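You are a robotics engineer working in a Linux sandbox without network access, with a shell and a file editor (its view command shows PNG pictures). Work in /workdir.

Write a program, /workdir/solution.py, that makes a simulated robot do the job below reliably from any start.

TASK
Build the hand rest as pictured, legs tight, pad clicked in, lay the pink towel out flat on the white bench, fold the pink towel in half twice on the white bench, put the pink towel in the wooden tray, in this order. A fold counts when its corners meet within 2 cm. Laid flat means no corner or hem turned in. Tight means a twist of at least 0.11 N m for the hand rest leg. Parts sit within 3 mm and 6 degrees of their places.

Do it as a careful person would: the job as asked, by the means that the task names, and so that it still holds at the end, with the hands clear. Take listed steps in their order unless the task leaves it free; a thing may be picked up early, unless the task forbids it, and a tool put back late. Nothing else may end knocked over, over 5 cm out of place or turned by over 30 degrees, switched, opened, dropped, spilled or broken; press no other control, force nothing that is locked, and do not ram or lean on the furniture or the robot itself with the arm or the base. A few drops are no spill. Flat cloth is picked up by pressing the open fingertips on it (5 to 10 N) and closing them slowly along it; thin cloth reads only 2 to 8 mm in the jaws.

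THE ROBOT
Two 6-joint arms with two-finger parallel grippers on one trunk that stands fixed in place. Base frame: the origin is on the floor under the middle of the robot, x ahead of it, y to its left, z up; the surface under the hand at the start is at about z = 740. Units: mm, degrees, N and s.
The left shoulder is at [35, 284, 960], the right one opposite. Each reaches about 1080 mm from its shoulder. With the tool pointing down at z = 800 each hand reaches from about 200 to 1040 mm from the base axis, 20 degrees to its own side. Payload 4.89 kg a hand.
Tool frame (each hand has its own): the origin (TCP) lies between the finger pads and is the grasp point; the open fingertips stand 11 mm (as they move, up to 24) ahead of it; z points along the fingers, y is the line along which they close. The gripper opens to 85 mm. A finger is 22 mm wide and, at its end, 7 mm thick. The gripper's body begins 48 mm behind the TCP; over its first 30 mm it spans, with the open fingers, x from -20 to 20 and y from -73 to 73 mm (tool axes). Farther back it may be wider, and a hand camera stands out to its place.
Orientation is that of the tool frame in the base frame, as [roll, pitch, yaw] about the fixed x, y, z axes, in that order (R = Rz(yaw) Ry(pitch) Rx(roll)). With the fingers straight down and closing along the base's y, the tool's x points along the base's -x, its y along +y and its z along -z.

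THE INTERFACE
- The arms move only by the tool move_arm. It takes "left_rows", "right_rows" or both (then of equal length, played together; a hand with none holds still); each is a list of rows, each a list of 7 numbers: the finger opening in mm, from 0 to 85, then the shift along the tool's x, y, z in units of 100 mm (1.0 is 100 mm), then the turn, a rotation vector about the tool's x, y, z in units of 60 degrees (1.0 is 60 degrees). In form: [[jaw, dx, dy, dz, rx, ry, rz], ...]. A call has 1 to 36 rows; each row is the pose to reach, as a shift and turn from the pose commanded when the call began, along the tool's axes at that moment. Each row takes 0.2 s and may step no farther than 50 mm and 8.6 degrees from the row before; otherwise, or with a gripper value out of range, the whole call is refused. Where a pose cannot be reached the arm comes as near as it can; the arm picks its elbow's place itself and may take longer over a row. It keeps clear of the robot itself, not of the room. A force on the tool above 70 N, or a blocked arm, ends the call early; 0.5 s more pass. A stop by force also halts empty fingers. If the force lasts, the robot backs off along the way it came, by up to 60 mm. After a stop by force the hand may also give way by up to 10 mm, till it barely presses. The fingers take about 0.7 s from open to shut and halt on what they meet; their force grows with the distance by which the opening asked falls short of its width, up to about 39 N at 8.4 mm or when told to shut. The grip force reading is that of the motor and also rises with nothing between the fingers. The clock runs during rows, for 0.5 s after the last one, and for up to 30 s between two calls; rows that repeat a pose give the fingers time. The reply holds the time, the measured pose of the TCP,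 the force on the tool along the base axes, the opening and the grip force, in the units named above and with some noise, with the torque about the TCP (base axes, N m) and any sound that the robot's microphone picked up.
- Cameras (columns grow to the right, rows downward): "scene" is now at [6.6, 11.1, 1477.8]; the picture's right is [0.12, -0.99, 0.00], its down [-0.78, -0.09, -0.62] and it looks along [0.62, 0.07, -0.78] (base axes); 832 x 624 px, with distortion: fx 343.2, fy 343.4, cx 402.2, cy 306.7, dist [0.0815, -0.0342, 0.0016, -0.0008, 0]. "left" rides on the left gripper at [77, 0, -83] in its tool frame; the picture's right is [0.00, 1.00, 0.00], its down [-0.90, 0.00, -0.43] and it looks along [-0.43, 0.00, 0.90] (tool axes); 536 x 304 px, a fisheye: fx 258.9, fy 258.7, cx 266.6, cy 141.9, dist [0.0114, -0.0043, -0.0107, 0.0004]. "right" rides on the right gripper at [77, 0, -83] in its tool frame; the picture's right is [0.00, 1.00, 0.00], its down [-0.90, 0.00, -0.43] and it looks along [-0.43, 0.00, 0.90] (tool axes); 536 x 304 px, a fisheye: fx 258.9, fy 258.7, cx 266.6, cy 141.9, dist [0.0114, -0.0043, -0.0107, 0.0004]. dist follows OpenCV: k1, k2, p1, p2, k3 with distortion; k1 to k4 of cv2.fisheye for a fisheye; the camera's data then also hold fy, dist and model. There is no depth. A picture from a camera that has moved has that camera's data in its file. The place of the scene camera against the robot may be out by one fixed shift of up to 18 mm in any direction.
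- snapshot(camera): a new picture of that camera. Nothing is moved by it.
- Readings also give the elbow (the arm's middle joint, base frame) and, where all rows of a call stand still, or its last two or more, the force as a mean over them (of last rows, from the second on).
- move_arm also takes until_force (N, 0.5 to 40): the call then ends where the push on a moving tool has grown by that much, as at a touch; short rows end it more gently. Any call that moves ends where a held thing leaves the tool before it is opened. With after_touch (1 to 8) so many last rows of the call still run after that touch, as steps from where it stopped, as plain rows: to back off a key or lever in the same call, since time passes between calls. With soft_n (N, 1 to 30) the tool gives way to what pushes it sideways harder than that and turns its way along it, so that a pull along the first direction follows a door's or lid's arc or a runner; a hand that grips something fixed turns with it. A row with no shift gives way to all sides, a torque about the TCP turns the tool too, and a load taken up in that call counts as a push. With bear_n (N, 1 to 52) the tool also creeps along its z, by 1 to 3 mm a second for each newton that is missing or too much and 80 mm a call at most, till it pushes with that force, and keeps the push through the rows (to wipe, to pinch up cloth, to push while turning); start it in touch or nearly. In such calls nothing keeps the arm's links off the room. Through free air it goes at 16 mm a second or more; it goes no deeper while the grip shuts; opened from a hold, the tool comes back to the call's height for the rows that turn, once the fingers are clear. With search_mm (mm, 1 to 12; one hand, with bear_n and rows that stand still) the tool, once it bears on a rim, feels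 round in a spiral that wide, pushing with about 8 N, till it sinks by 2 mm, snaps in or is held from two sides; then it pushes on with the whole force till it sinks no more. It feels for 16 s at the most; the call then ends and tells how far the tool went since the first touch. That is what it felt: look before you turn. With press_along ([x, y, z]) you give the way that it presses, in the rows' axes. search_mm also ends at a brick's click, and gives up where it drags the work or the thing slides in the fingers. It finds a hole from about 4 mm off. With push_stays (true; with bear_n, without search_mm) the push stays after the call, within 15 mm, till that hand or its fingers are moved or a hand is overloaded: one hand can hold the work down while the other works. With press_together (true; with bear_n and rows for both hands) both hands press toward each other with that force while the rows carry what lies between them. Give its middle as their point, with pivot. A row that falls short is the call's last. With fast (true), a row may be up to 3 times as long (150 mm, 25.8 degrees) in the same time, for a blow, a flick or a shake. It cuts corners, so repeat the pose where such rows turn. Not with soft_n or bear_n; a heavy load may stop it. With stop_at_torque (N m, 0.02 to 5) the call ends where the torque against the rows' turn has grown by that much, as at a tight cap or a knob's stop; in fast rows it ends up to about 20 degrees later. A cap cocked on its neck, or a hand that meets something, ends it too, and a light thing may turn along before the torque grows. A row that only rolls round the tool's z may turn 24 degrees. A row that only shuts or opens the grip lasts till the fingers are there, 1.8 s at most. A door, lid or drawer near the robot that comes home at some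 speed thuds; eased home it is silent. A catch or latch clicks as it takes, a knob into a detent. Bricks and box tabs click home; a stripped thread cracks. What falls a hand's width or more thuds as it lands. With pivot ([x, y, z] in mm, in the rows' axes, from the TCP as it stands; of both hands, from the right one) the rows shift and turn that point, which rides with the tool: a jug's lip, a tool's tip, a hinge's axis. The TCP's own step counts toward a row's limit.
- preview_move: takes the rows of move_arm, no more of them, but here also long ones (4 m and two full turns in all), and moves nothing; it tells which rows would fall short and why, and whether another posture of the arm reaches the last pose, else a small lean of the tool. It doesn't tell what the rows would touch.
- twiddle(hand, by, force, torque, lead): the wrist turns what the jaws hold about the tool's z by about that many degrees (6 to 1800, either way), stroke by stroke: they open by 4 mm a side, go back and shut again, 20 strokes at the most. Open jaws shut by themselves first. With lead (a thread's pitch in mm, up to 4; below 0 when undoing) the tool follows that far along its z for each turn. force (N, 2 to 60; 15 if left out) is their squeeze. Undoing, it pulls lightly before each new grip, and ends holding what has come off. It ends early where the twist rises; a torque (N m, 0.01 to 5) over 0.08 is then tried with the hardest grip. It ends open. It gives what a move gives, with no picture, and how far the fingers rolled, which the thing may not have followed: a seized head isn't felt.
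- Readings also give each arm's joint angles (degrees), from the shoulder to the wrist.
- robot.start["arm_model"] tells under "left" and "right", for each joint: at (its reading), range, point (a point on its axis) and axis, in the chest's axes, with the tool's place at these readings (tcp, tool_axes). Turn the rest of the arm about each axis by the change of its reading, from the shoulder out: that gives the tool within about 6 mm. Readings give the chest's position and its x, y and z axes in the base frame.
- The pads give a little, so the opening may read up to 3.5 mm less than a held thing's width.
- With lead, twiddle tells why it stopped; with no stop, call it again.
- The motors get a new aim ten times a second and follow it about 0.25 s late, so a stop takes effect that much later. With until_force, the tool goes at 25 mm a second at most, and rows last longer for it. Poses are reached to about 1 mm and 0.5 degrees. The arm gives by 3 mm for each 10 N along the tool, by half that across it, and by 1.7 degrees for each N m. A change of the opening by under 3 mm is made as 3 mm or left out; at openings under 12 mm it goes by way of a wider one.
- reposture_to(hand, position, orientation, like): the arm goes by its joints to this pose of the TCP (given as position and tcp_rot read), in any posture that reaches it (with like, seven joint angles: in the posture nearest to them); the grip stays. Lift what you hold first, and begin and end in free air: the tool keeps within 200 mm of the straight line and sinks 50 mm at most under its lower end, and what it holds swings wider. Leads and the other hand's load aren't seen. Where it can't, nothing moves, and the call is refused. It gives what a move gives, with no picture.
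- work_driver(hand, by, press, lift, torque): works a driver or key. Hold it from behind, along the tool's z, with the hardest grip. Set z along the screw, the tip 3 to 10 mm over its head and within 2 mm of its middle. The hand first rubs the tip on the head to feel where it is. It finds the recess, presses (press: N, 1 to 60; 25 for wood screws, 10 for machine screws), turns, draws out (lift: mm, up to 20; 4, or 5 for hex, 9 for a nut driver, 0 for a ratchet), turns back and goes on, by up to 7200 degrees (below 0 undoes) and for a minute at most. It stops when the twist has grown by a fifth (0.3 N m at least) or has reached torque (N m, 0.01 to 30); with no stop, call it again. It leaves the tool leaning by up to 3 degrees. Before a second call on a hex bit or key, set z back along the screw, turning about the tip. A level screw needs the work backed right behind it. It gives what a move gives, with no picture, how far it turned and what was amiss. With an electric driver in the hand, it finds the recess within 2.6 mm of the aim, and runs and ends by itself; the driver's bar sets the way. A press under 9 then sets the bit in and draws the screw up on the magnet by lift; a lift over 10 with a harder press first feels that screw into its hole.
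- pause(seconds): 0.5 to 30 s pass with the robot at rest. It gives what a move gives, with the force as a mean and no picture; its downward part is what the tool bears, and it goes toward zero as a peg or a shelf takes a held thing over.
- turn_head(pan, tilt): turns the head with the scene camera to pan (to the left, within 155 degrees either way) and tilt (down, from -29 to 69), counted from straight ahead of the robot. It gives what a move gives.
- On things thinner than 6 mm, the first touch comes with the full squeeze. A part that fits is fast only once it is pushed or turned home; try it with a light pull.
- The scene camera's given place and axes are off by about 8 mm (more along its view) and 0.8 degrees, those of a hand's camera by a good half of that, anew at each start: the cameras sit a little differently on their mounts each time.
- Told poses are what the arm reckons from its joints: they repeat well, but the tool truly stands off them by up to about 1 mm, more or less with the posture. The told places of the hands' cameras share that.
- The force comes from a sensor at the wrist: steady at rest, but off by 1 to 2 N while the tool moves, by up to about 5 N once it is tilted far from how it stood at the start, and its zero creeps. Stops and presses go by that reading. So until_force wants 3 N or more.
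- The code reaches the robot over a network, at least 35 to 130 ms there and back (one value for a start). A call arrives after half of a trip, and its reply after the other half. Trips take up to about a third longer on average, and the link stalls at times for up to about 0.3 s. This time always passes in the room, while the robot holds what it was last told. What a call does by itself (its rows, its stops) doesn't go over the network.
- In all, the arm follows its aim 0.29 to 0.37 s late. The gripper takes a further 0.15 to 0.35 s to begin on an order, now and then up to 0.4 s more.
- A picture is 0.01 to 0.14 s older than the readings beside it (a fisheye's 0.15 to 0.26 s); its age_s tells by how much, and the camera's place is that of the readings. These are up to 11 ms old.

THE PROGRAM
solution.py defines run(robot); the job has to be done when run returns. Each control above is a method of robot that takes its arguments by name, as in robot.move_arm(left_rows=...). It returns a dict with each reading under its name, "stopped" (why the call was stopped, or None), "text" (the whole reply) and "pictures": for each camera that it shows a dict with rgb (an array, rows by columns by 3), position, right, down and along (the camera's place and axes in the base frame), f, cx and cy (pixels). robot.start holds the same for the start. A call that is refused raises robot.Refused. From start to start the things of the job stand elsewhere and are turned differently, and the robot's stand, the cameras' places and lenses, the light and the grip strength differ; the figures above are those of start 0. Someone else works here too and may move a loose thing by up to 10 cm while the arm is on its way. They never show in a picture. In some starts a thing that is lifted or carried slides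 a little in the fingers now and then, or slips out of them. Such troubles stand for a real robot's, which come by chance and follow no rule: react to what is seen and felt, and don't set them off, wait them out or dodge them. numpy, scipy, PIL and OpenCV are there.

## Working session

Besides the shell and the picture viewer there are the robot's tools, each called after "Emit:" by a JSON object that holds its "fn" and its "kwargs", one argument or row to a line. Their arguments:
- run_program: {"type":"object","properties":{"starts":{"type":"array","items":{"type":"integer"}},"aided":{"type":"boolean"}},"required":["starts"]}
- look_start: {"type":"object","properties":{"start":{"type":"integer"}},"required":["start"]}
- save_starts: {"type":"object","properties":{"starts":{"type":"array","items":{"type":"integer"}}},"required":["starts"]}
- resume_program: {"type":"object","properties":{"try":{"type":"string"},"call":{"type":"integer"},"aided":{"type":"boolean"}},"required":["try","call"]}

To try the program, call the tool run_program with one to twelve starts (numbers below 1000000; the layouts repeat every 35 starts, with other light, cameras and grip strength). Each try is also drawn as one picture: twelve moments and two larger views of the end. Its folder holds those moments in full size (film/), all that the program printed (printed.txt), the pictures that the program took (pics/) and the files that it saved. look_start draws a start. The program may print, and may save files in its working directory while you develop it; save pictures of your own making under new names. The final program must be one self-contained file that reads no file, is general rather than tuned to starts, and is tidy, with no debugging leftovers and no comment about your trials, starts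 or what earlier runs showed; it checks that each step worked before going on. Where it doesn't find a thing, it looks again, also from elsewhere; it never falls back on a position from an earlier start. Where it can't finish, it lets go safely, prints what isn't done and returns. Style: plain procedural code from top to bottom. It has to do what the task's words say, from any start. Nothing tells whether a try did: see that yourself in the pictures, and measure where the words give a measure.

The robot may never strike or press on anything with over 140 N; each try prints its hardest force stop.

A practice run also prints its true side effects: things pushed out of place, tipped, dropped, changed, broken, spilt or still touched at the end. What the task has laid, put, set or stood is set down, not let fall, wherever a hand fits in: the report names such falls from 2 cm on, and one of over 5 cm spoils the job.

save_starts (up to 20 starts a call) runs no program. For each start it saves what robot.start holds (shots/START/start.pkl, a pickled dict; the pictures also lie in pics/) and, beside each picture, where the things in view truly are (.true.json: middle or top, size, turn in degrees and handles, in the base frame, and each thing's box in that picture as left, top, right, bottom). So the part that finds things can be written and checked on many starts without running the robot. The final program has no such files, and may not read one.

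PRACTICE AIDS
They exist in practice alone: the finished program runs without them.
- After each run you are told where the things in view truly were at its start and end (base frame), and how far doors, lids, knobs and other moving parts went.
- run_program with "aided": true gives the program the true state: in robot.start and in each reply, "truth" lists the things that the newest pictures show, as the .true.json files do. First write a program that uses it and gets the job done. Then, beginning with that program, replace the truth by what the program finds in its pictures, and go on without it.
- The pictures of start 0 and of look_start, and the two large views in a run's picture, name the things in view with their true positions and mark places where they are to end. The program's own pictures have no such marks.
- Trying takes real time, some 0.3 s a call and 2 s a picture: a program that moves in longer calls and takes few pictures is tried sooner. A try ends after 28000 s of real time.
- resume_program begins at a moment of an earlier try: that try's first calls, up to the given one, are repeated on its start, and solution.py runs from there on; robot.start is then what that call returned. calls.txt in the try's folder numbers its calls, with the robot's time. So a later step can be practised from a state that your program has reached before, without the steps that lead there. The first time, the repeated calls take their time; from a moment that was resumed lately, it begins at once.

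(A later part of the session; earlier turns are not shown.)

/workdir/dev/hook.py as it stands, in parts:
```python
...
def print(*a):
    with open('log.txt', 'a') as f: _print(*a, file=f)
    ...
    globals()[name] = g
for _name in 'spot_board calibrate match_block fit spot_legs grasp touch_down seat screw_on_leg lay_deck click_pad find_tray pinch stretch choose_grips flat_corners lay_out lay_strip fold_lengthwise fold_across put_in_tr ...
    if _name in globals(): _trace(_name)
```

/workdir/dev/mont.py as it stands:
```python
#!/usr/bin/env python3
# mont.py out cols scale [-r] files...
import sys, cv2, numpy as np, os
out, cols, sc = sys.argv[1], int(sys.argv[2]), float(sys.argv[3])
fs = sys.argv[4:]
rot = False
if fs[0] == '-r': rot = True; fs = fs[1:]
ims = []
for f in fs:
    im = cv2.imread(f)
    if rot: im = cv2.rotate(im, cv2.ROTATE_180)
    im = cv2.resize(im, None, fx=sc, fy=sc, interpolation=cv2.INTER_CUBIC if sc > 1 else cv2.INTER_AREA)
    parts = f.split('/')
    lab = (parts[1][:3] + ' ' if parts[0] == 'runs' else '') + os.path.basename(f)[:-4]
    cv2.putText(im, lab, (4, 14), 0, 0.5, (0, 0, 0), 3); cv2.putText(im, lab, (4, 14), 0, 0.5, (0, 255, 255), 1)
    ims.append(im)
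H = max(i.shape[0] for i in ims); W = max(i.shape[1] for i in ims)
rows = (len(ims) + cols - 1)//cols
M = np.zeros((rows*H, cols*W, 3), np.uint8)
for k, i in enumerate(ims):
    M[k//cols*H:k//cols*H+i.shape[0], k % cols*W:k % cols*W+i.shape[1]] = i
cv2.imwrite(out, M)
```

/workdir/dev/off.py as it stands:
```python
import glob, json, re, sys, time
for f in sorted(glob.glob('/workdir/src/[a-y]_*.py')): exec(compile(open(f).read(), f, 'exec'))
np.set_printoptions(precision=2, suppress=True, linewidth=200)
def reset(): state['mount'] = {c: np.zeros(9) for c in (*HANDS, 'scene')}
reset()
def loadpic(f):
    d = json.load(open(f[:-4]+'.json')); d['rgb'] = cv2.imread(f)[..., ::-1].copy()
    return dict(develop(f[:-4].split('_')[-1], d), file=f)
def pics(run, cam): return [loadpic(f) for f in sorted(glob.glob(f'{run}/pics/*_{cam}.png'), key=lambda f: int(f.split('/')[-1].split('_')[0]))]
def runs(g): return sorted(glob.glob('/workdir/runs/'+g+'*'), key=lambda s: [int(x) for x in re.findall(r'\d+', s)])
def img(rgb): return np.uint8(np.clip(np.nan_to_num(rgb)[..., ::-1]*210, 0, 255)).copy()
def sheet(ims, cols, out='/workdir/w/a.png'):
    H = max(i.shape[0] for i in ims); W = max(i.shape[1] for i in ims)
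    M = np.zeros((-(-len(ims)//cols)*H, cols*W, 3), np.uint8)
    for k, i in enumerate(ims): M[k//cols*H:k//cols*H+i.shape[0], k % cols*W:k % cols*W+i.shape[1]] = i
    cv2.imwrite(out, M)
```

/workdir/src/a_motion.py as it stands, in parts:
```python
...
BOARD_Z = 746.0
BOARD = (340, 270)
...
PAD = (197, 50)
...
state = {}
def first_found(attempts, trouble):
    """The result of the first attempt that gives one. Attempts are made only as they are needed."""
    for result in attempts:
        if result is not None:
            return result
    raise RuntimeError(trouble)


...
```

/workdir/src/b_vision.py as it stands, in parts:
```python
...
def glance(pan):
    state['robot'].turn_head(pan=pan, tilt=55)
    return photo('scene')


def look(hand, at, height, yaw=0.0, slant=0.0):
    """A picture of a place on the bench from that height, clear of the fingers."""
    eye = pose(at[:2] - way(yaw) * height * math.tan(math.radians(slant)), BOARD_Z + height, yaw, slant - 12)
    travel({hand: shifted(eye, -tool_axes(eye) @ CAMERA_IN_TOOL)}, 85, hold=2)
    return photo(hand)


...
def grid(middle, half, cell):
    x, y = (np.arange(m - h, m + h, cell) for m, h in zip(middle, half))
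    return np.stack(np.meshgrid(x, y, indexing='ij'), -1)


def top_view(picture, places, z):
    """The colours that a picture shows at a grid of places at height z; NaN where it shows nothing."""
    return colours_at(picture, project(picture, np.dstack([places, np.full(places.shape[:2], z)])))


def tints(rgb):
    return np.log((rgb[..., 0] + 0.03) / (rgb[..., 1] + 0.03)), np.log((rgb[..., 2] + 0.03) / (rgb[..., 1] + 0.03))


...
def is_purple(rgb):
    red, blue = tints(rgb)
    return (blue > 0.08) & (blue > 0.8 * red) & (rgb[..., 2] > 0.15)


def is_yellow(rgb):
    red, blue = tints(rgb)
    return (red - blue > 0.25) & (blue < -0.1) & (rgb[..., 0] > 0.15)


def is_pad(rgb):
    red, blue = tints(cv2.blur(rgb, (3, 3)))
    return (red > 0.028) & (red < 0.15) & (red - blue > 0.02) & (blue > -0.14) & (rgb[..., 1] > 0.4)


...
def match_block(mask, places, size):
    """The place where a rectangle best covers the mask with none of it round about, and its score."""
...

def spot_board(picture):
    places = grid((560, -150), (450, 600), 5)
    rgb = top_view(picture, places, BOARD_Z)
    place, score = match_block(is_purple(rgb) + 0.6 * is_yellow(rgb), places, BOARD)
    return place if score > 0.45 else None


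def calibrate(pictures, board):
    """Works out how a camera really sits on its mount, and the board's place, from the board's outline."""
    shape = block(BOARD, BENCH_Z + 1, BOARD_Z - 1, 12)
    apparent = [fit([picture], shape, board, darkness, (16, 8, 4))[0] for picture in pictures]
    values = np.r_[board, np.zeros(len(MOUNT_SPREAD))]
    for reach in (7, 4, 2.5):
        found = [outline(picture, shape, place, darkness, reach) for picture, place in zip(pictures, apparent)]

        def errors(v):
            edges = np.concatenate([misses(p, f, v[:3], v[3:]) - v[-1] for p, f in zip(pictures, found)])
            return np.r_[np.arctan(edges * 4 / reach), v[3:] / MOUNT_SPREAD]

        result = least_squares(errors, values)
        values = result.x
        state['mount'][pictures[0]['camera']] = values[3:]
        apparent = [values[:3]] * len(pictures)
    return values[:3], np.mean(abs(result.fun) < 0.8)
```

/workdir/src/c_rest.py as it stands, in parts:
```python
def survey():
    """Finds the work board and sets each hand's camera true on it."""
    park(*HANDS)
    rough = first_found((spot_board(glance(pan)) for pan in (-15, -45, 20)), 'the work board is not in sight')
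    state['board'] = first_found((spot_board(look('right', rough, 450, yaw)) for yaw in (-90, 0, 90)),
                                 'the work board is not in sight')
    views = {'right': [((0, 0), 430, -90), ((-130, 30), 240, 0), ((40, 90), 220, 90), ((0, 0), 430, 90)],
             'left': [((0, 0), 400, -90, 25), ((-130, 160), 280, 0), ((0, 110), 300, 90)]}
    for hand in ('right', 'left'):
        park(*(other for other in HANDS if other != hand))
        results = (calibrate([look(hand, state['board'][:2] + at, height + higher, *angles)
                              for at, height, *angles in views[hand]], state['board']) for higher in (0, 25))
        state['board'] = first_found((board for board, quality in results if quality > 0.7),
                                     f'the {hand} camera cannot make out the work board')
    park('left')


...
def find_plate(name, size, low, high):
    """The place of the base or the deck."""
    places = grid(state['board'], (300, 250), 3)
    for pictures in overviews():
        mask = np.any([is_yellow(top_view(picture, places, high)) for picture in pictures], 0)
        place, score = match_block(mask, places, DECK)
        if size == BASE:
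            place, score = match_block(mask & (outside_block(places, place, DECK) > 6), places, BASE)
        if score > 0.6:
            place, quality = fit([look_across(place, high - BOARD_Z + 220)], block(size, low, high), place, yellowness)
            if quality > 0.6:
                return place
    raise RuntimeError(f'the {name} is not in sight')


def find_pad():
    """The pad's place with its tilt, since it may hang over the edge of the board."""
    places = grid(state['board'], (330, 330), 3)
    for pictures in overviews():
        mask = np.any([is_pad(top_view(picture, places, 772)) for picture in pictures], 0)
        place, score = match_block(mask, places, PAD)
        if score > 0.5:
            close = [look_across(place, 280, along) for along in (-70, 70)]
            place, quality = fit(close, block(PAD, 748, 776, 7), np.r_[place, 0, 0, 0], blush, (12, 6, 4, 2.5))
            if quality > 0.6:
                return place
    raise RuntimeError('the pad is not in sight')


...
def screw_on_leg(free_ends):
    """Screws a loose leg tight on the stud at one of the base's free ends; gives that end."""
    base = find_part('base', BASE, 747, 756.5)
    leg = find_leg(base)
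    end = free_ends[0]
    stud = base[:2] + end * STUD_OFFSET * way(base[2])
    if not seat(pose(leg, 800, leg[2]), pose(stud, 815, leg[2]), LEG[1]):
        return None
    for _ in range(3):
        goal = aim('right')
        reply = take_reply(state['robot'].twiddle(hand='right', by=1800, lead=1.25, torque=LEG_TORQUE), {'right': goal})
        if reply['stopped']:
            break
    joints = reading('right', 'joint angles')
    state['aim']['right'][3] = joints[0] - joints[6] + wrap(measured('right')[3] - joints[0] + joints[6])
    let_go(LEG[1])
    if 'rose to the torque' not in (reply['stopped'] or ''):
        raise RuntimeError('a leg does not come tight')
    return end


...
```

Emit:
{"fn": "run_program", "kwargs": {
  "starts": [74,80,81,89,95,96,87,79,76,103],
  "aided": true
}}

```text
start 74: the program ran to its end; ended at 47 s after 23 calls; force stops 0; side effects: none; picture: runs/013_start74/film.png
truly, at the start (base frame, mm): hand rest deck middle [545.0, -197.0, 754.0], turned 0.0 degrees; hand rest leg middle [412.0, -180.0, 780.0], turned -95.0 degrees; hand rest leg middle [364.0, -75.0, 780.0], turned -13.0 degrees; wrist pad middle [429.0, -339.0, 761.0], turned -4.0 degrees; pink towel middle [432.0, 165.0, 768.0], its own corners [[358.0, 259.0, 743.0], [489.0, 191.0, 743.0], [366.0, 64.0, 743.0], [462.0, 239.0, 784.0]], 18% lying open; white bench top [695.0, 140.0, 740.0], turned 90.0 degrees; wooden tray top [504.0, 504.0, 746.0], turned -108.0 degrees; leaflet middle [902.0, 418.0, 873.0], turned -100.0 degrees; purple work board middle [500.0, -195.0, 747.0], turned -90.0 degrees; hand rest base middle [545.0, -103.0, 756.0], turned 0.0 degrees; wooden tray middle [504.0, 504.0, 754.0], turned -108.0 degrees
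truly, at the end (base frame, mm): hand rest deck middle [545.0, -197.0, 754.0], turned 0.0 degrees; hand rest leg middle [412.0, -180.0, 780.0], turned -95.0 degrees; hand rest leg middle [364.0, -75.0, 780.0], turned -13.0 degrees; wrist pad middle [429.0, -339.0, 761.0], turned -4.0 degrees; pink towel middle [432.0, 165.0, 768.0], its own corners [[358.0, 259.0, 743.0], [489.0, 191.0, 743.0], [366.0, 64.0, 743.0], [462.0, 239.0, 784.0]], 18% lying open; white bench top [695.0, 140.0, 740.0], turned 90.0 degrees; wooden tray top [504.0, 504.0, 746.0], turned -108.0 degrees; wooden tray middle [504.0, 504.0, 754.0], turned -108.0 degrees
FAILED name 'find_part' is not defined

start 80: the program ran to its end; ended at 43 s after 23 calls; force stops 0; side effects: none; picture: runs/013_start80/film.png
truly, at the start (base frame, mm): hand rest deck middle [601.0, -295.0, 754.0], turned 178.0 degrees; hand rest leg middle [588.0, -228.0, 780.0], turned -143.0 degrees; hand rest leg middle [413.0, -252.0, 780.0], turned -141.0 degrees; wrist pad middle [554.0, -391.0, 761.0], turned -168.0 degrees; pink towel middle [484.0, 66.0, 765.0], its own corners [[395.0, 139.0, 743.0], [520.0, 75.0, 742.0], [444.0, -62.0, 743.0], [499.0, 188.0, 744.0]], 25% lying open; white bench top [745.0, 90.0, 740.0], turned 90.0 degrees; wooden tray top [531.0, 380.0, 746.0], turned -66.0 degrees; wooden tray middle [531.0, 380.0, 754.0], turned -66.0 degrees; leaflet middle [955.0, 379.0, 873.0], turned -91.0 degrees; purple work board middle [550.0, -245.0, 747.0], turned -90.0 degrees; hand rest base middle [595.0, -153.0, 756.0], turned 0.0 degrees
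truly, at the end (base frame, mm): hand rest deck middle [601.0, -295.0, 754.0], turned 178.0 degrees; hand rest leg middle [588.0, -228.0, 780.0], turned -143.0 degrees; hand rest leg middle [413.0, -252.0, 780.0], turned -141.0 degrees; wrist pad middle [554.0, -391.0, 761.0], turned -168.0 degrees; pink towel middle [484.0, 66.0, 765.0], its own corners [[395.0, 139.0, 743.0], [520.0, 75.0, 742.0], [444.0, -62.0, 743.0], [499.0, 188.0, 744.0]], 25% lying open; white bench top [745.0, 90.0, 740.0], turned 90.0 degrees; wooden tray top [531.0, 380.0, 746.0], turned -66.0 degrees; wooden tray middle [531.0, 380.0, 754.0], turned -66.0 degrees
FAILED name 'find_part' is not defined

start 81: the program ran to its end; ended at 46 s after 23 calls; force stops 0; side effects: none; picture: runs/013_start81/film.png
truly, at the start (base frame, mm): hand rest deck middle [645.0, -197.0, 754.0], turned 0.0 degrees; hand rest leg middle [511.0, -119.0, 780.0], turned -101.0 degrees; hand rest leg middle [489.0, -174.0, 780.0], turned -60.0 degrees; wrist pad middle [675.0, -333.0, 762.0], turned -45.0 degrees; pink towel middle [576.0, 175.0, 765.0], its own corners [[497.0, 268.0, 743.0], [617.0, 181.0, 742.0], [491.0, 104.0, 743.0], [613.0, 286.0, 744.0]], 24% lying open; white bench top [795.0, 140.0, 740.0], turned 90.0 degrees; wooden tray top [610.0, 482.0, 746.0], turned -85.0 degrees; hand rest base middle [645.0, -103.0, 756.0], turned 0.0 degrees; purple work board middle [600.0, -195.0, 747.0], turned -90.0 degrees; wooden tray middle [610.0, 482.0, 754.0], turned -85.0 degrees; leaflet middle [995.0, 473.0, 873.0], turned -103.0 degrees
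truly, at the end (base frame, mm): hand rest deck middle [645.0, -197.0, 754.0], turned 0.0 degrees; hand rest leg middle [511.0, -119.0, 780.0], turned -101.0 degrees; hand rest leg middle [489.0, -174.0, 780.0], turned -60.0 degrees; wrist pad middle [675.0, -333.0, 762.0], turned -45.0 degrees; pink towel middle [576.0, 175.0, 765.0], its own corners [[497.0, 268.0, 743.0], [617.0, 181.0, 742.0], [491.0, 104.0, 743.0], [613.0, 286.0, 744.0]], 24% lying open; white bench top [795.0, 140.0, 740.0], turned 90.0 degrees; wooden tray top [610.0, 482.0, 746.0], turned -85.0 degrees; wooden tray middle [610.0, 482.0, 754.0], turned -85.0 degrees
FAILED name 'find_part' is not defined

start 89: the program ran to its end; ended at 43 s after 23 calls; force stops 0; side effects: none; picture: runs/013_start89/film.png
truly, at the start (base frame, mm): hand rest deck middle [364.0, -250.0, 754.0], turned -2.0 degrees; hand rest leg middle [262.0, -175.0, 780.0], turned -169.0 degrees; hand rest leg middle [321.0, -160.0, 780.0], turned -83.0 degrees; wrist pad middle [445.0, -335.0, 762.0], turned 0.0 degrees; pink towel middle [423.0, 82.0, 766.0], its own corners [[356.0, 181.0, 743.0], [481.0, 95.0, 743.0], [333.0, -25.0, 749.0], [467.0, 195.0, 743.0]], 23% lying open; white bench top [595.0, 90.0, 740.0], turned 90.0 degrees; wooden tray top [399.0, 386.0, 746.0], turned -62.0 degrees; hand rest base middle [445.0, -153.0, 756.0], turned 0.0 degrees; purple work board middle [400.0, -245.0, 747.0], turned -90.0 degrees; leaflet middle [718.0, 432.0, 873.0], turned -99.0 degrees; wooden tray middle [399.0, 386.0, 754.0], turned -62.0 degrees
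truly, at the end (base frame, mm): hand rest deck middle [364.0, -250.0, 754.0], turned -2.0 degrees; hand rest leg middle [262.0, -175.0, 780.0], turned -169.0 degrees; hand rest leg middle [321.0, -160.0, 780.0], turned -83.0 degrees; wrist pad middle [445.0, -335.0, 762.0], turned 0.0 degrees; pink towel middle [423.0, 82.0, 766.0], its own corners [[356.0, 181.0, 743.0], [481.0, 95.0, 743.0], [333.0, -25.0, 749.0], [467.0, 195.0, 743.0]], 23% lying open; white bench top [595.0, 90.0, 740.0], turned 90.0 degrees; wooden tray top [399.0, 386.0, 746.0], turned -62.0 degrees; wooden tray middle [399.0, 386.0, 754.0], turned -62.0 degrees
truly, parts that move: ceiling light switch rocker turns from -7 (shut) to 7 (open) degrees: 7 at the start, 7 to 7 on the way, 7 at the end
FAILED name 'find_part' is not defined

start 95: the program ran to its end; ended at 47 s after 23 calls; force stops 0; side effects: none; picture: runs/013_start95/film.png
truly, at the start (base frame, mm): hand rest deck middle [595.0, -147.0, 754.0], turned 0.0 degrees; hand rest leg middle [413.0, -123.0, 780.0], turned -123.0 degrees; hand rest leg middle [409.0, -28.0, 780.0], turned 66.0 degrees; wrist pad middle [597.0, -289.0, 761.0], turned 6.0 degrees; pink towel middle [556.0, 214.0, 767.0], its own corners [[488.0, 317.0, 743.0], [614.0, 225.0, 743.0], [474.0, 164.0, 743.0], [550.0, 330.0, 754.0]], 21% lying open; white bench top [745.0, 190.0, 740.0], turned 90.0 degrees; wooden tray top [534.0, 546.0, 746.0], turned -67.0 degrees; purple work board middle [550.0, -145.0, 747.0], turned -90.0 degrees; hand rest base middle [595.0, -53.0, 756.0], turned 0.0 degrees; wooden tray middle [534.0, 546.0, 754.0], turned -67.0 degrees; leaflet middle [941.0, 549.0, 873.0], turned -90.0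 degrees
truly, at the end (base frame, mm): hand rest deck middle [595.0, -147.0, 754.0], turned 0.0 degrees; hand rest leg middle [413.0, -123.0, 780.0], turned -123.0 degrees; hand rest leg middle [409.0, -28.0, 780.0], turned 66.0 degrees; wrist pad middle [597.0, -289.0, 761.0], turned 6.0 degrees; pink towel middle [556.0, 214.0, 767.0], its own corners [[488.0, 317.0, 743.0], [614.0, 225.0, 743.0], [474.0, 164.0, 743.0], [550.0, 330.0, 754.0]], 21% lying open; white bench top [745.0, 190.0, 740.0], turned 90.0 degrees; wooden tray top [534.0, 546.0, 746.0], turned -67.0 degrees; wooden tray middle [534.0, 546.0, 754.0], turned -67.0 degrees
FAILED name 'find_part' is not defined

start 96: the program ran to its end; ended at 45 s after 23 calls; force stops 0; side effects: none; picture: runs/013_start96/film.png
truly, at the start (base frame, mm): hand rest deck middle [495.0, -247.0, 754.0], turned 0.0 degrees; hand rest leg middle [295.0, -221.0, 780.0], turned 85.0 degrees; hand rest leg middle [296.0, -127.0, 780.0], turned 15.0 degrees; wrist pad middle [387.0, -383.0, 762.0], turned -144.0 degrees; pink towel middle [434.0, 118.0, 764.0], its own corners [[357.0, 209.0, 743.0], [473.0, 125.0, 742.0], [371.0, 25.0, 743.0], [476.0, 221.0, 745.0]], 21% lying open; white bench top [645.0, 90.0, 740.0], turned 90.0 degrees; wooden tray top [419.0, 452.0, 746.0], turned -94.0 degrees; purple work board middle [450.0, -245.0, 747.0], turned -90.0 degrees; hand rest base middle [495.0, -153.0, 756.0], turned 0.0 degrees; leaflet middle [820.0, 435.0, 873.0], turned -98.0 degrees; wooden tray middle [419.0, 452.0, 754.0], turned -94.0 degrees
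truly, at the end (base frame, mm): hand rest deck middle [495.0, -247.0, 754.0], turned 0.0 degrees; hand rest leg middle [295.0, -221.0, 780.0], turned 85.0 degrees; hand rest leg middle [296.0, -127.0, 780.0], turned 15.0 degrees; wrist pad middle [387.0, -383.0, 762.0], turned -144.0 degrees; pink towel middle [434.0, 118.0, 764.0], its own corners [[357.0, 209.0, 743.0], [473.0, 125.0, 742.0], [371.0, 25.0, 743.0], [476.0, 221.0, 745.0]], 21% lying open; white bench top [645.0, 90.0, 740.0], turned 90.0 degrees; wooden tray top [419.0, 452.0, 746.0], turned -94.0 degrees; wooden tray middle [419.0, 452.0, 754.0], turned -94.0 degrees
FAILED name 'find_part' is not defined

start 87: the program ran to its end; ended at 43 s after 23 calls; force stops 0; side effects: none; picture: runs/013_start87/film.png
truly, at the start (base frame, mm): hand rest deck middle [495.0, -147.0, 754.0], turned 0.0 degrees; hand rest leg middle [308.0, -49.0, 780.0], turned -2.0 degrees; hand rest leg middle [369.0, -24.0, 780.0], turned 76.0 degrees; wrist pad middle [472.0, -241.0, 762.0], turned 177.0 degrees; pink towel middle [450.0, 228.0, 768.0], its own corners [[386.0, 324.0, 743.0], [511.0, 234.0, 743.0], [354.0, 156.0, 761.0], [461.0, 354.0, 749.0]], 21% lying open; white bench top [645.0, 190.0, 740.0], turned 90.0 degrees; wooden tray top [459.0, 530.0, 746.0], turned -113.0 degrees; wooden tray middle [459.0, 530.0, 754.0], turned -113.0 degrees; leaflet middle [800.0, 539.0, 873.0], turned -90.0 degrees; hand rest base middle [495.0, -53.0, 756.0], turned 0.0 degrees; purple work board middle [450.0, -145.0, 747.0], turned -90.0 degrees
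truly, at the end (base frame, mm): hand rest deck middle [495.0, -147.0, 754.0], turned 0.0 degrees; hand rest leg middle [308.0, -49.0, 780.0], turned -2.0 degrees; hand rest leg middle [369.0, -24.0, 780.0], turned 76.0 degrees; wrist pad middle [472.0, -241.0, 762.0], turned 177.0 degrees; pink towel middle [450.0, 228.0, 768.0], its own corners [[386.0, 324.0, 743.0], [511.0, 234.0, 743.0], [354.0, 156.0, 761.0], [461.0, 354.0, 749.0]], 21% lying open; white bench top [645.0, 190.0, 740.0], turned 90.0 degrees; wooden tray top [459.0, 530.0, 746.0], turned -113.0 degrees; wooden tray middle [459.0, 530.0, 754.0], turned -113.0 degrees
FAILED name 'find_part' is not defined

start 79: the program ran to its end; ended at 46 s after 23 calls; force stops 0; side effects: none; picture: runs/013_start79/film.png
truly, at the start (base frame, mm): hand rest deck middle [595.0, -197.0, 754.0], turned 0.0 degrees; hand rest leg middle [445.0, -84.0, 780.0], turned 118.0 degrees; hand rest leg middle [392.0, -93.0, 780.0], turned 128.0 degrees; wrist pad middle [609.0, -325.0, 762.0], turned 166.0 degrees; pink towel middle [550.0, 113.0, 764.0], its own corners [[468.0, 206.0, 743.0], [603.0, 134.0, 743.0], [479.0, 5.0, 743.0], [590.0, 228.0, 745.0]], 24% lying open; white bench top [745.0, 140.0, 740.0], turned 90.0 degrees; wooden tray top [503.0, 459.0, 746.0], turned -93.0 degrees; leaflet middle [883.0, 484.0, 873.0], turned -84.0 degrees; hand rest base middle [595.0, -103.0, 756.0], turned 0.0 degrees; purple work board middle [550.0, -195.0, 747.0], turned -90.0 degrees; wooden tray middle [503.0, 459.0, 754.0], turned -93.0 degrees
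truly, at the end (base frame, mm): hand rest deck middle [595.0, -197.0, 754.0], turned 0.0 degrees; hand rest leg middle [445.0, -84.0, 780.0], turned 118.0 degrees; hand rest leg middle [392.0, -93.0, 780.0], turned 128.0 degrees; wrist pad middle [609.0, -325.0, 762.0], turned 166.0 degrees; pink towel middle [550.0, 113.0, 764.0], its own corners [[468.0, 206.0, 743.0], [603.0, 134.0, 743.0], [479.0, 5.0, 743.0], [590.0, 228.0, 745.0]], 24% lying open; white bench top [745.0, 140.0, 740.0], turned 90.0 degrees; wooden tray top [503.0, 459.0, 746.0], turned -93.0 degrees; wooden tray middle [503.0, 459.0, 754.0], turned -93.0 degrees
FAILED name 'find_part' is not defined

start 76: the program ran to its end; ended at 54 s after 25 calls; force stops 0; side effects: none; picture: runs/013_start76/film.png
truly, at the start (base frame, mm): hand rest deck middle [445.0, -297.0, 754.0], turned 0.0 degrees; hand rest leg middle [232.0, -243.0, 780.0], turned 58.0 degrees; hand rest leg middle [305.0, -206.0, 780.0], turned 95.0 degrees; wrist pad middle [445.0, -385.0, 762.0], turned 0.0 degrees; pink towel middle [386.0, 30.0, 765.0], its own corners [[301.0, 115.0, 743.0], [424.0, 39.0, 742.0], [307.0, -58.0, 745.0], [421.0, 144.0, 745.0]], 24% lying open; white bench top [595.0, 40.0, 740.0], turned 90.0 degrees; wooden tray top [381.0, 307.0, 746.0], turned -79.0 degrees; leaflet middle [805.0, 363.0, 873.0], turned -84.0 degrees; purple work board middle [400.0, -295.0, 747.0], turned -90.0 degrees; hand rest base middle [445.0, -203.0, 756.0], turned 0.0 degrees; wooden tray middle [381.0, 307.0, 754.0], turned -79.0 degrees
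truly, at the end (base frame, mm): hand rest deck middle [445.0, -297.0, 754.0], turned 0.0 degrees; hand rest leg middle [232.0, -243.0, 780.0], turned 58.0 degrees; hand rest leg middle [305.0, -206.0, 780.0], turned 95.0 degrees; wrist pad middle [445.0, -385.0, 762.0], turned 0.0 degrees; pink towel middle [386.0, 30.0, 765.0], its own corners [[301.0, 115.0, 743.0], [424.0, 39.0, 742.0], [307.0, -58.0, 745.0], [421.0, 144.0, 745.0]], 24% lying open; white bench top [595.0, 40.0, 740.0], turned 90.0 degrees; wooden tray top [381.0, 307.0, 746.0], turned -79.0 degrees; wooden tray middle [381.0, 307.0, 754.0], turned -79.0 degrees
FAILED name 'find_part' is not defined

start 103: the program ran to its end; ended at 53 s after 25 calls; force stops 0; side effects: none; picture: runs/013_start103/film.png
truly, at the start (base frame, mm): hand rest deck middle [595.0, -297.0, 754.0], turned 0.0 degrees; hand rest leg middle [421.0, -182.0, 780.0], turned -60.0 degrees; hand rest leg middle [468.0, -233.0, 780.0], turned 174.0 degrees; wrist pad middle [579.0, -436.0, 762.0], turned 39.0 degrees; pink towel middle [553.0, 22.0, 770.0], its own corners [[468.0, 98.0, 743.0], [607.0, 47.0, 743.0], [479.0, -71.0, 744.0], [522.0, 147.0, 749.0]], 19% lying open; white bench top [745.0, 40.0, 740.0], turned 90.0 degrees; wooden tray top [498.0, 409.0, 746.0], turned -89.0 degrees; hand rest base middle [595.0, -203.0, 756.0], turned 0.0 degrees; purple work board middle [550.0, -295.0, 747.0], turned -90.0 degrees; wooden tray middle [498.0, 409.0, 754.0], turned -89.0 degrees
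truly, at the end (base frame, mm): hand rest deck middle [595.0, -297.0, 754.0], turned 0.0 degrees; hand rest leg middle [421.0, -182.0, 780.0], turned -60.0 degrees; hand rest leg middle [468.0, -233.0, 780.0], turned 174.0 degrees; wrist pad middle [579.0, -436.0, 762.0], turned 39.0 degrees; pink towel middle [553.0, 22.0, 770.0], its own corners [[468.0, 98.0, 743.0], [607.0, 47.0, 743.0], [479.0, -71.0, 744.0], [522.0, 147.0, 749.0]], 19% lying open; white bench top [745.0, 40.0, 740.0], turned 90.0 degrees; wooden tray top [498.0, 409.0, 746.0], turned -89.0 degrees; wooden tray middle [498.0, 409.0, 754.0], turned -89.0 degrees
FAILED name 'find_part' is not defined
```

```bash
cd /workdir; sed -i 's/find_part(/find_plate(/' src/c_rest.py
cat > dev/check.py <<'E'
import dis, builtins, sys, types
src = open('/workdir/solution.py').read(); g = {}; code = compile(src, 'solution.py', 'exec'); exec(code, g)
used = set()
def walk(c):
    for i in dis.get_instructions(c):
        if i.opname in ('LOAD_GLOBAL', 'LOAD_NAME'):
            used.add(i.argval)
            if i.opname == 'LOAD_GLOBAL' and i.argval not in g and not hasattr(builtins, i.argval): print('UNDEFINED', i.argval, 'in', c.co_name)
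    for k in c.co_consts:
        if isinstance(k, types.CodeType): walk(k)
walk(code)
print('unused:', [n for n in g if n not in used and not n.startswith('_') and n != 'run'], '| lines', src.count('\n'))
E
cat > dev/build.sh <<'E'
#!/bin/bash
cd /workdir
if [ -z "$1" ]; then cat src/[a-z]_*.py > solution.py; else cat src/[a-y]_*.py dev/hook.py dev/$1.py > solution.py; fi
python3 dev/check.py
E
chmod +x dev/build.sh; bash dev/build.sh r1; for s in 76 103 74; do grep -v "snap\|TRUE\|File\|\^\|~" runs/013_start$s/log.txt | cut -c1-330 | head -9; done; grep -h calibrate runs/013*/log.txt | sed 's/.*->//' | tr '\n' ' '
```

```text
unused: ['TRAY', 'unit', 'tips_at', 'is_pink', 'largest_patch'] | lines 620
      #1 t1 {'seconds': 0.5} 
      #3 t6 {'pan': -15, 'tilt': 55} 
 match_block (<(180, 240)> <(180, 240, 2)> (340 270)) -> ([430.0,-620.0,0.0] 0.74624026)
spot_board (<pic>) -> [430.0,-620.0,0.0]
 match_block (<(180, 240)> <(180, 240, 2)> (340 270)) -> ([805.0,-690.0,0.0] 0.39491192)
spot_board (<pic>) -> None
 match_block (<(180, 240)> <(180, 240, 2)> (340 270)) -> ([400.0,-295.0,0.0] 0.630424)
spot_board (<pic>) -> [400.0,-295.0,0.0]
 fit ((<pic>) <(48, 3)> [400.0,-295.0,0.0] darkness (16 8 4)) -> ([400.4,-293.4,0.2] 0.64)
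      #1 t1 {'seconds': 0.5} 
      #3 t6 {'pan': -15, 'tilt': 55} 
 match_block (<(180, 240)> <(180, 240, 2)> (340 270)) -> ([570.0,-620.0,0.0] 0.7120186)
spot_board (<pic>) -> [570.0,-620.0,0.0]
 match_block (<(180, 240)> <(180, 240, 2)> (340 270)) -> ([840.0,-695.0,0.0] 0.38543504)
spot_board (<pic>) -> None
 match_block (<(180, 240)> <(180, 240, 2)> (340 270)) -> ([550.0,-300.0,0.0] 0.7306289)
spot_board (<pic>) -> [550.0,-300.0,0.0]
 fit ((<pic>) <(48, 3)> [550.0,-300.0,0.0] darkness (16 8 4)) -> ([554.3,-296.4,0.1] 0.57)
      #1 t1 {'seconds': 0.5} 
      #3 t6 {'pan': -15, 'tilt': 55} 
 match_block (<(180, 240)> <(180, 240, 2)> (340 270)) -> ([515.0,-190.0,0.0] 0.7262237)
spot_board (<pic>) -> [515.0,-190.0,0.0]
 match_block (<(180, 240)> <(180, 240, 2)> (340 270)) -> ([495.0,-185.0,0.0] 0.75400215)
spot_board (<pic>) -> [495.0,-185.0,0.0]
 fit ((<pic>) <(48, 3)> [495.0,-185.0,0.0] darkness (16 8 4)) -> ([494.8,-172.9,0.4] 0.26)
 fit ((<pic>) <(48, 3)> [495.0,-185.0,0.0] darkness (16 8 4)) -> ([493.2,-195.1,0.3] 0.43)
 fit ((<pic>) <(48, 3)> [495.0,-185.0,0.0] darkness (16 8 4)) -> ([512.3,-195.9,5.3] 0.01)
 ([551.1,-294.3,-0.0] 0.98)  ([550.5,-293.8,0.1] 0.94)  ([501.8,-193.4,0.3] 0.93)  ([499.8,-194.7,-0.4] 0.92)  ([400.2,-295.1,0.1] 0.98)  ([399.9,-294.7,0.0] 0.98)  ([550.3,-195.3,0.3] 0.94)  ([549.2,-196.0,-0.0] 0.93)  ([848.6,-648.7,0.6] 0.84)  ([868.3,-650.1,-0.6] 0.92)  ([601.6,-196.0,0.0] 0.99)  ([601.2,-195.4,-0.0] 0.97)  ([893.8,-596.5,-90.2] 0.81)  ([910.2,-581.8,-90.7] 0.82)  ([821.9,-641.0,-0.7] 0.79)  ([804.4,-619.1,-0.2] 0.92)  ([550.6,-144.9,0.1] 0.95)  ([550.9,-144.4,-0.0] 0.88)  ([837.6,-641.2,0.1] 0.85)  ([858.4,-631.3,0.8] 0.91) 
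```

```bash
cd /workdir; python3 - <<'E'
s=open('src/b_vision.py').read()
s=s.replace("return (blue > 0.08) & (blue > 0.8 * red) & (rgb[..., 2] > 0.15)","return (blue > 0.08) & (blue > 0.8 * red) & (red > -0.03) & (rgb[..., 2] > 0.15)")
s=s.replace("is_purple(rgb) + 0.6 * is_yellow(rgb), places, BOARD)\n    return place if score > 0.45 else None","is_purple(rgb) + 0.25 * is_yellow(rgb), places, BOARD)\n    return place if score > 0.33 else None")
s=s.replace("return values[:3], np.mean(abs(result.fun) < 0.8)","return values[:3], np.mean(abs(result.fun) < 0.8) * np.mean([f[3] for f in found])")
open('src/b_vision.py','w').write(s)
E
cat > /tmp/t3.py <<'E'
exec(open('/workdir/dev/off.py').read())
def sb(p):
    places = grid((560, -150), (450, 600), 5); rgb = top_view(p, places, BOARD_Z)
    return match_block(is_purple(rgb) + 0.25 * is_yellow(rgb), places, BOARD)
o=[]
for i in range(35):
    p=pics(f'/workdir/shots/{i}','scene')[0]; pl,sc=sb(p); o.append(f'{sc:.2f}')
print(*o)
for run in runs('013')+runs('011'):
    reset(); p=pics(run,'scene')[1]; pl,sc=sb(p); out=[run[-12:],pl,round(float(sc),2)]
    if run[-12:] in ('013_start74','013_start76','013_start79','013_start81','013_start95') or run[-11:] in ('013_start74','013_start76','013_start79','013_start81','013_start95'):
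        P=pics(run,'right'); b,sc=sb(P[-1]); b,q=calibrate(P[-4:],b); out+=[round(float(sc),2),b,round(q,2)]; b,q=calibrate(pics(run,'left')[-3:],b); out+=[b,round(q,2)]
    print(*out)
E
python3 /tmp/t3.py; python3 dev/mont.py w/a.png 4 0.75 $(ls runs/013_start74/pics/*_{right,left}.png | grep -v 000_) 
```

```text
0.64 0.50 0.58 0.60 0.71 0.56 0.47 0.47 0.49 0.53 0.69 0.66 0.64 0.48 0.64 0.50 0.62 0.56 0.50 0.56 0.56 0.57 0.66 0.55 0.64 0.59 0.51 0.54 0.62 0.54 0.51 0.56 0.58 0.56 0.56
/013_start74 [ 515 -190   -3] 0.61 0.64 [ 501.78 -193.44    0.26] 0.49 [ 499.78 -194.68   -0.42] 0.56
/013_start76 [ 395 -280    0] 0.48 0.55 [ 400.17 -295.14    0.12] 0.57 [ 399.88 -294.68    0.  ] 0.52
/013_start79 [ 535 -205    0] 0.65 0.64 [ 550.28 -195.26    0.29] 0.53 [ 549.16 -196.01   -0.01] 0.51
/013_start80 [ 545 -230    0] 0.59
/013_start81 [ 590 -205    0] 0.65 0.64 [ 601.63 -196.04    0.01] 0.61 [ 601.16 -195.38   -0.05] 0.58
/013_start87 [ 475 -140    0] 0.55
/013_start89 [ 405 -255    0] 0.57
/013_start95 [ 560 -140    0] 0.66 0.67 [ 550.63 -144.86    0.09] 0.51 [ 550.88 -144.37   -0.01] 0.51
/013_start96 [ 465 -240    0] 0.58
013_start103 [ 535 -320  -90] 0.55
/011_start35 [ 515 -285  -90] 0.56
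/011_start37 [ 565 -140    6] 0.49
/011_start42 [ 590 -300    0] 0.54
/011_start45 [ 570 -260    0] 0.68
/011_start46 [ 570 -215  -90] 0.51
/011_start53 [ 560 -350    6] 0.49
/011_start54 [ 415 -225    0] 0.57
/011_start56 [ 405 -225  -90] 0.57
/011_start62 [ 495 -295    0] 0.62
/011_start67 [ 605 -305    0] 0.56
```

View /workdir/w/a.png

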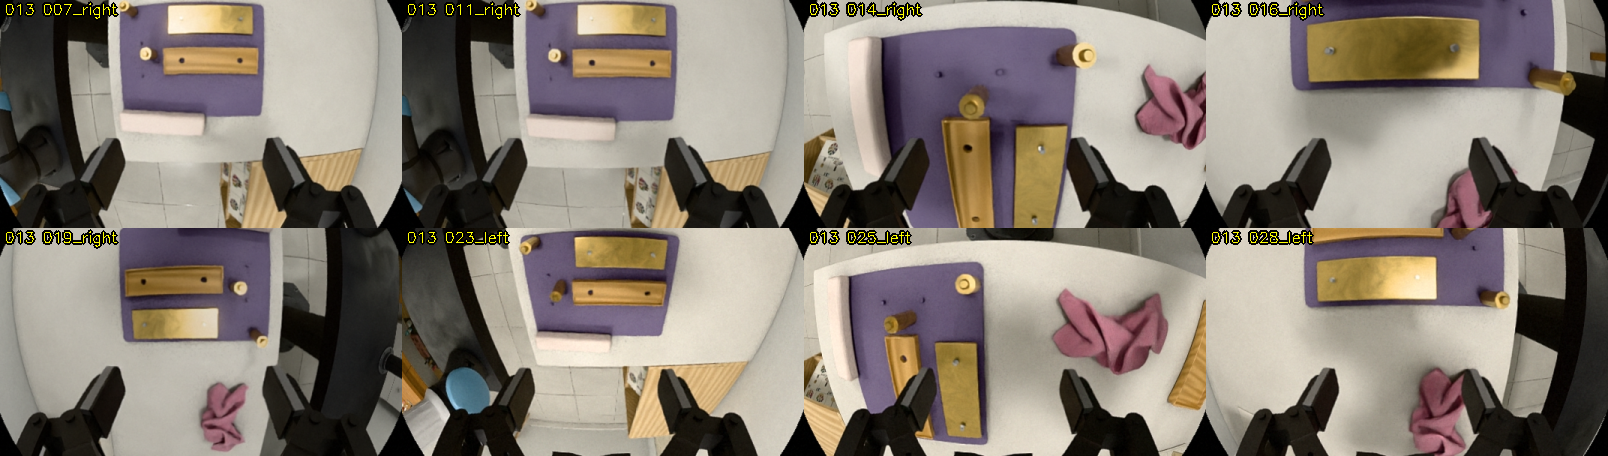

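```bash
cd /workdir; python3 - <<'E'
s=open('src/b_vision.py').read()
s=s.replace("yaw, slant - 12)","yaw, slant - 14.5)")
s=s.replace('''def spot_board(picture):
    places = grid((560, -150), (450, 600), 5)
    rgb = top_view(picture, places, BOARD_Z)
    place, score = match_block(is_purple(rgb) + 0.25 * is_yellow(rgb), places, BOARD)
''','''def spot_board(pictures):
    places = grid((560, -150), (450, 600), 5)
    mask = seen_as(is_purple, pictures, places, BOARD_Z) + 0.25 * seen_as(is_yellow, pictures, places, BOARD_Z)
    place, score = match_block(mask, places, BOARD)
''')
s=s.replace('''def tints(rgb):''','''def seen_as(test, pictures, places, z):
    return np.any([test(top_view(picture, places, z)) for picture in pictures], 0)


def tints(rgb):''')
open('src/b_vision.py','w').write(s)
s=open('src/c_rest.py').read()
s=s.replace("spot_board(glance(pan))","spot_board([glance(pan)])")
s=s.replace('''    state['board'] = first_found((spot_board(look('right', rough, 450, yaw)) for yaw in (-90, 0, 90)),
                                 'the work board is not in sight')''','''    sightings = (spot_board([look('right', rough, 460, yaw) for yaw in (0, side)]) for side in (-90, 90))
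    state['board'] = first_found(sightings, 'the work board is not in sight')''')
s=s.replace("((0, 0), 430, -90)","((0, 0), 450, -90)").replace("((0, 0), 430, 90)","((0, 0), 450, 90)").replace("if quality > 0.7),","if quality > 0.3),")
s=s.replace("mask = np.any([is_yellow(top_view(picture, places, high)) for picture in pictures], 0)","mask = seen_as(is_yellow, pictures, places, high)")
s=s.replace('''        mask = np.any([is_pad(top_view(picture, places, 772)) for picture in pictures], 0)
        place, score = match_block(mask, places, PAD)''','''        place, score = match_block(seen_as(is_pad, pictures, places, 772), places, PAD)''')
open('src/c_rest.py','w').write(s)
E
sed -i "s/spot_board calibrate match_block fit/calibrate match_block fit/" dev/hook.py; bash dev/build.sh r1
```

```text
unused: ['TRAY', 'unit', 'tips_at', 'is_pink', 'largest_patch'] | lines 623
```

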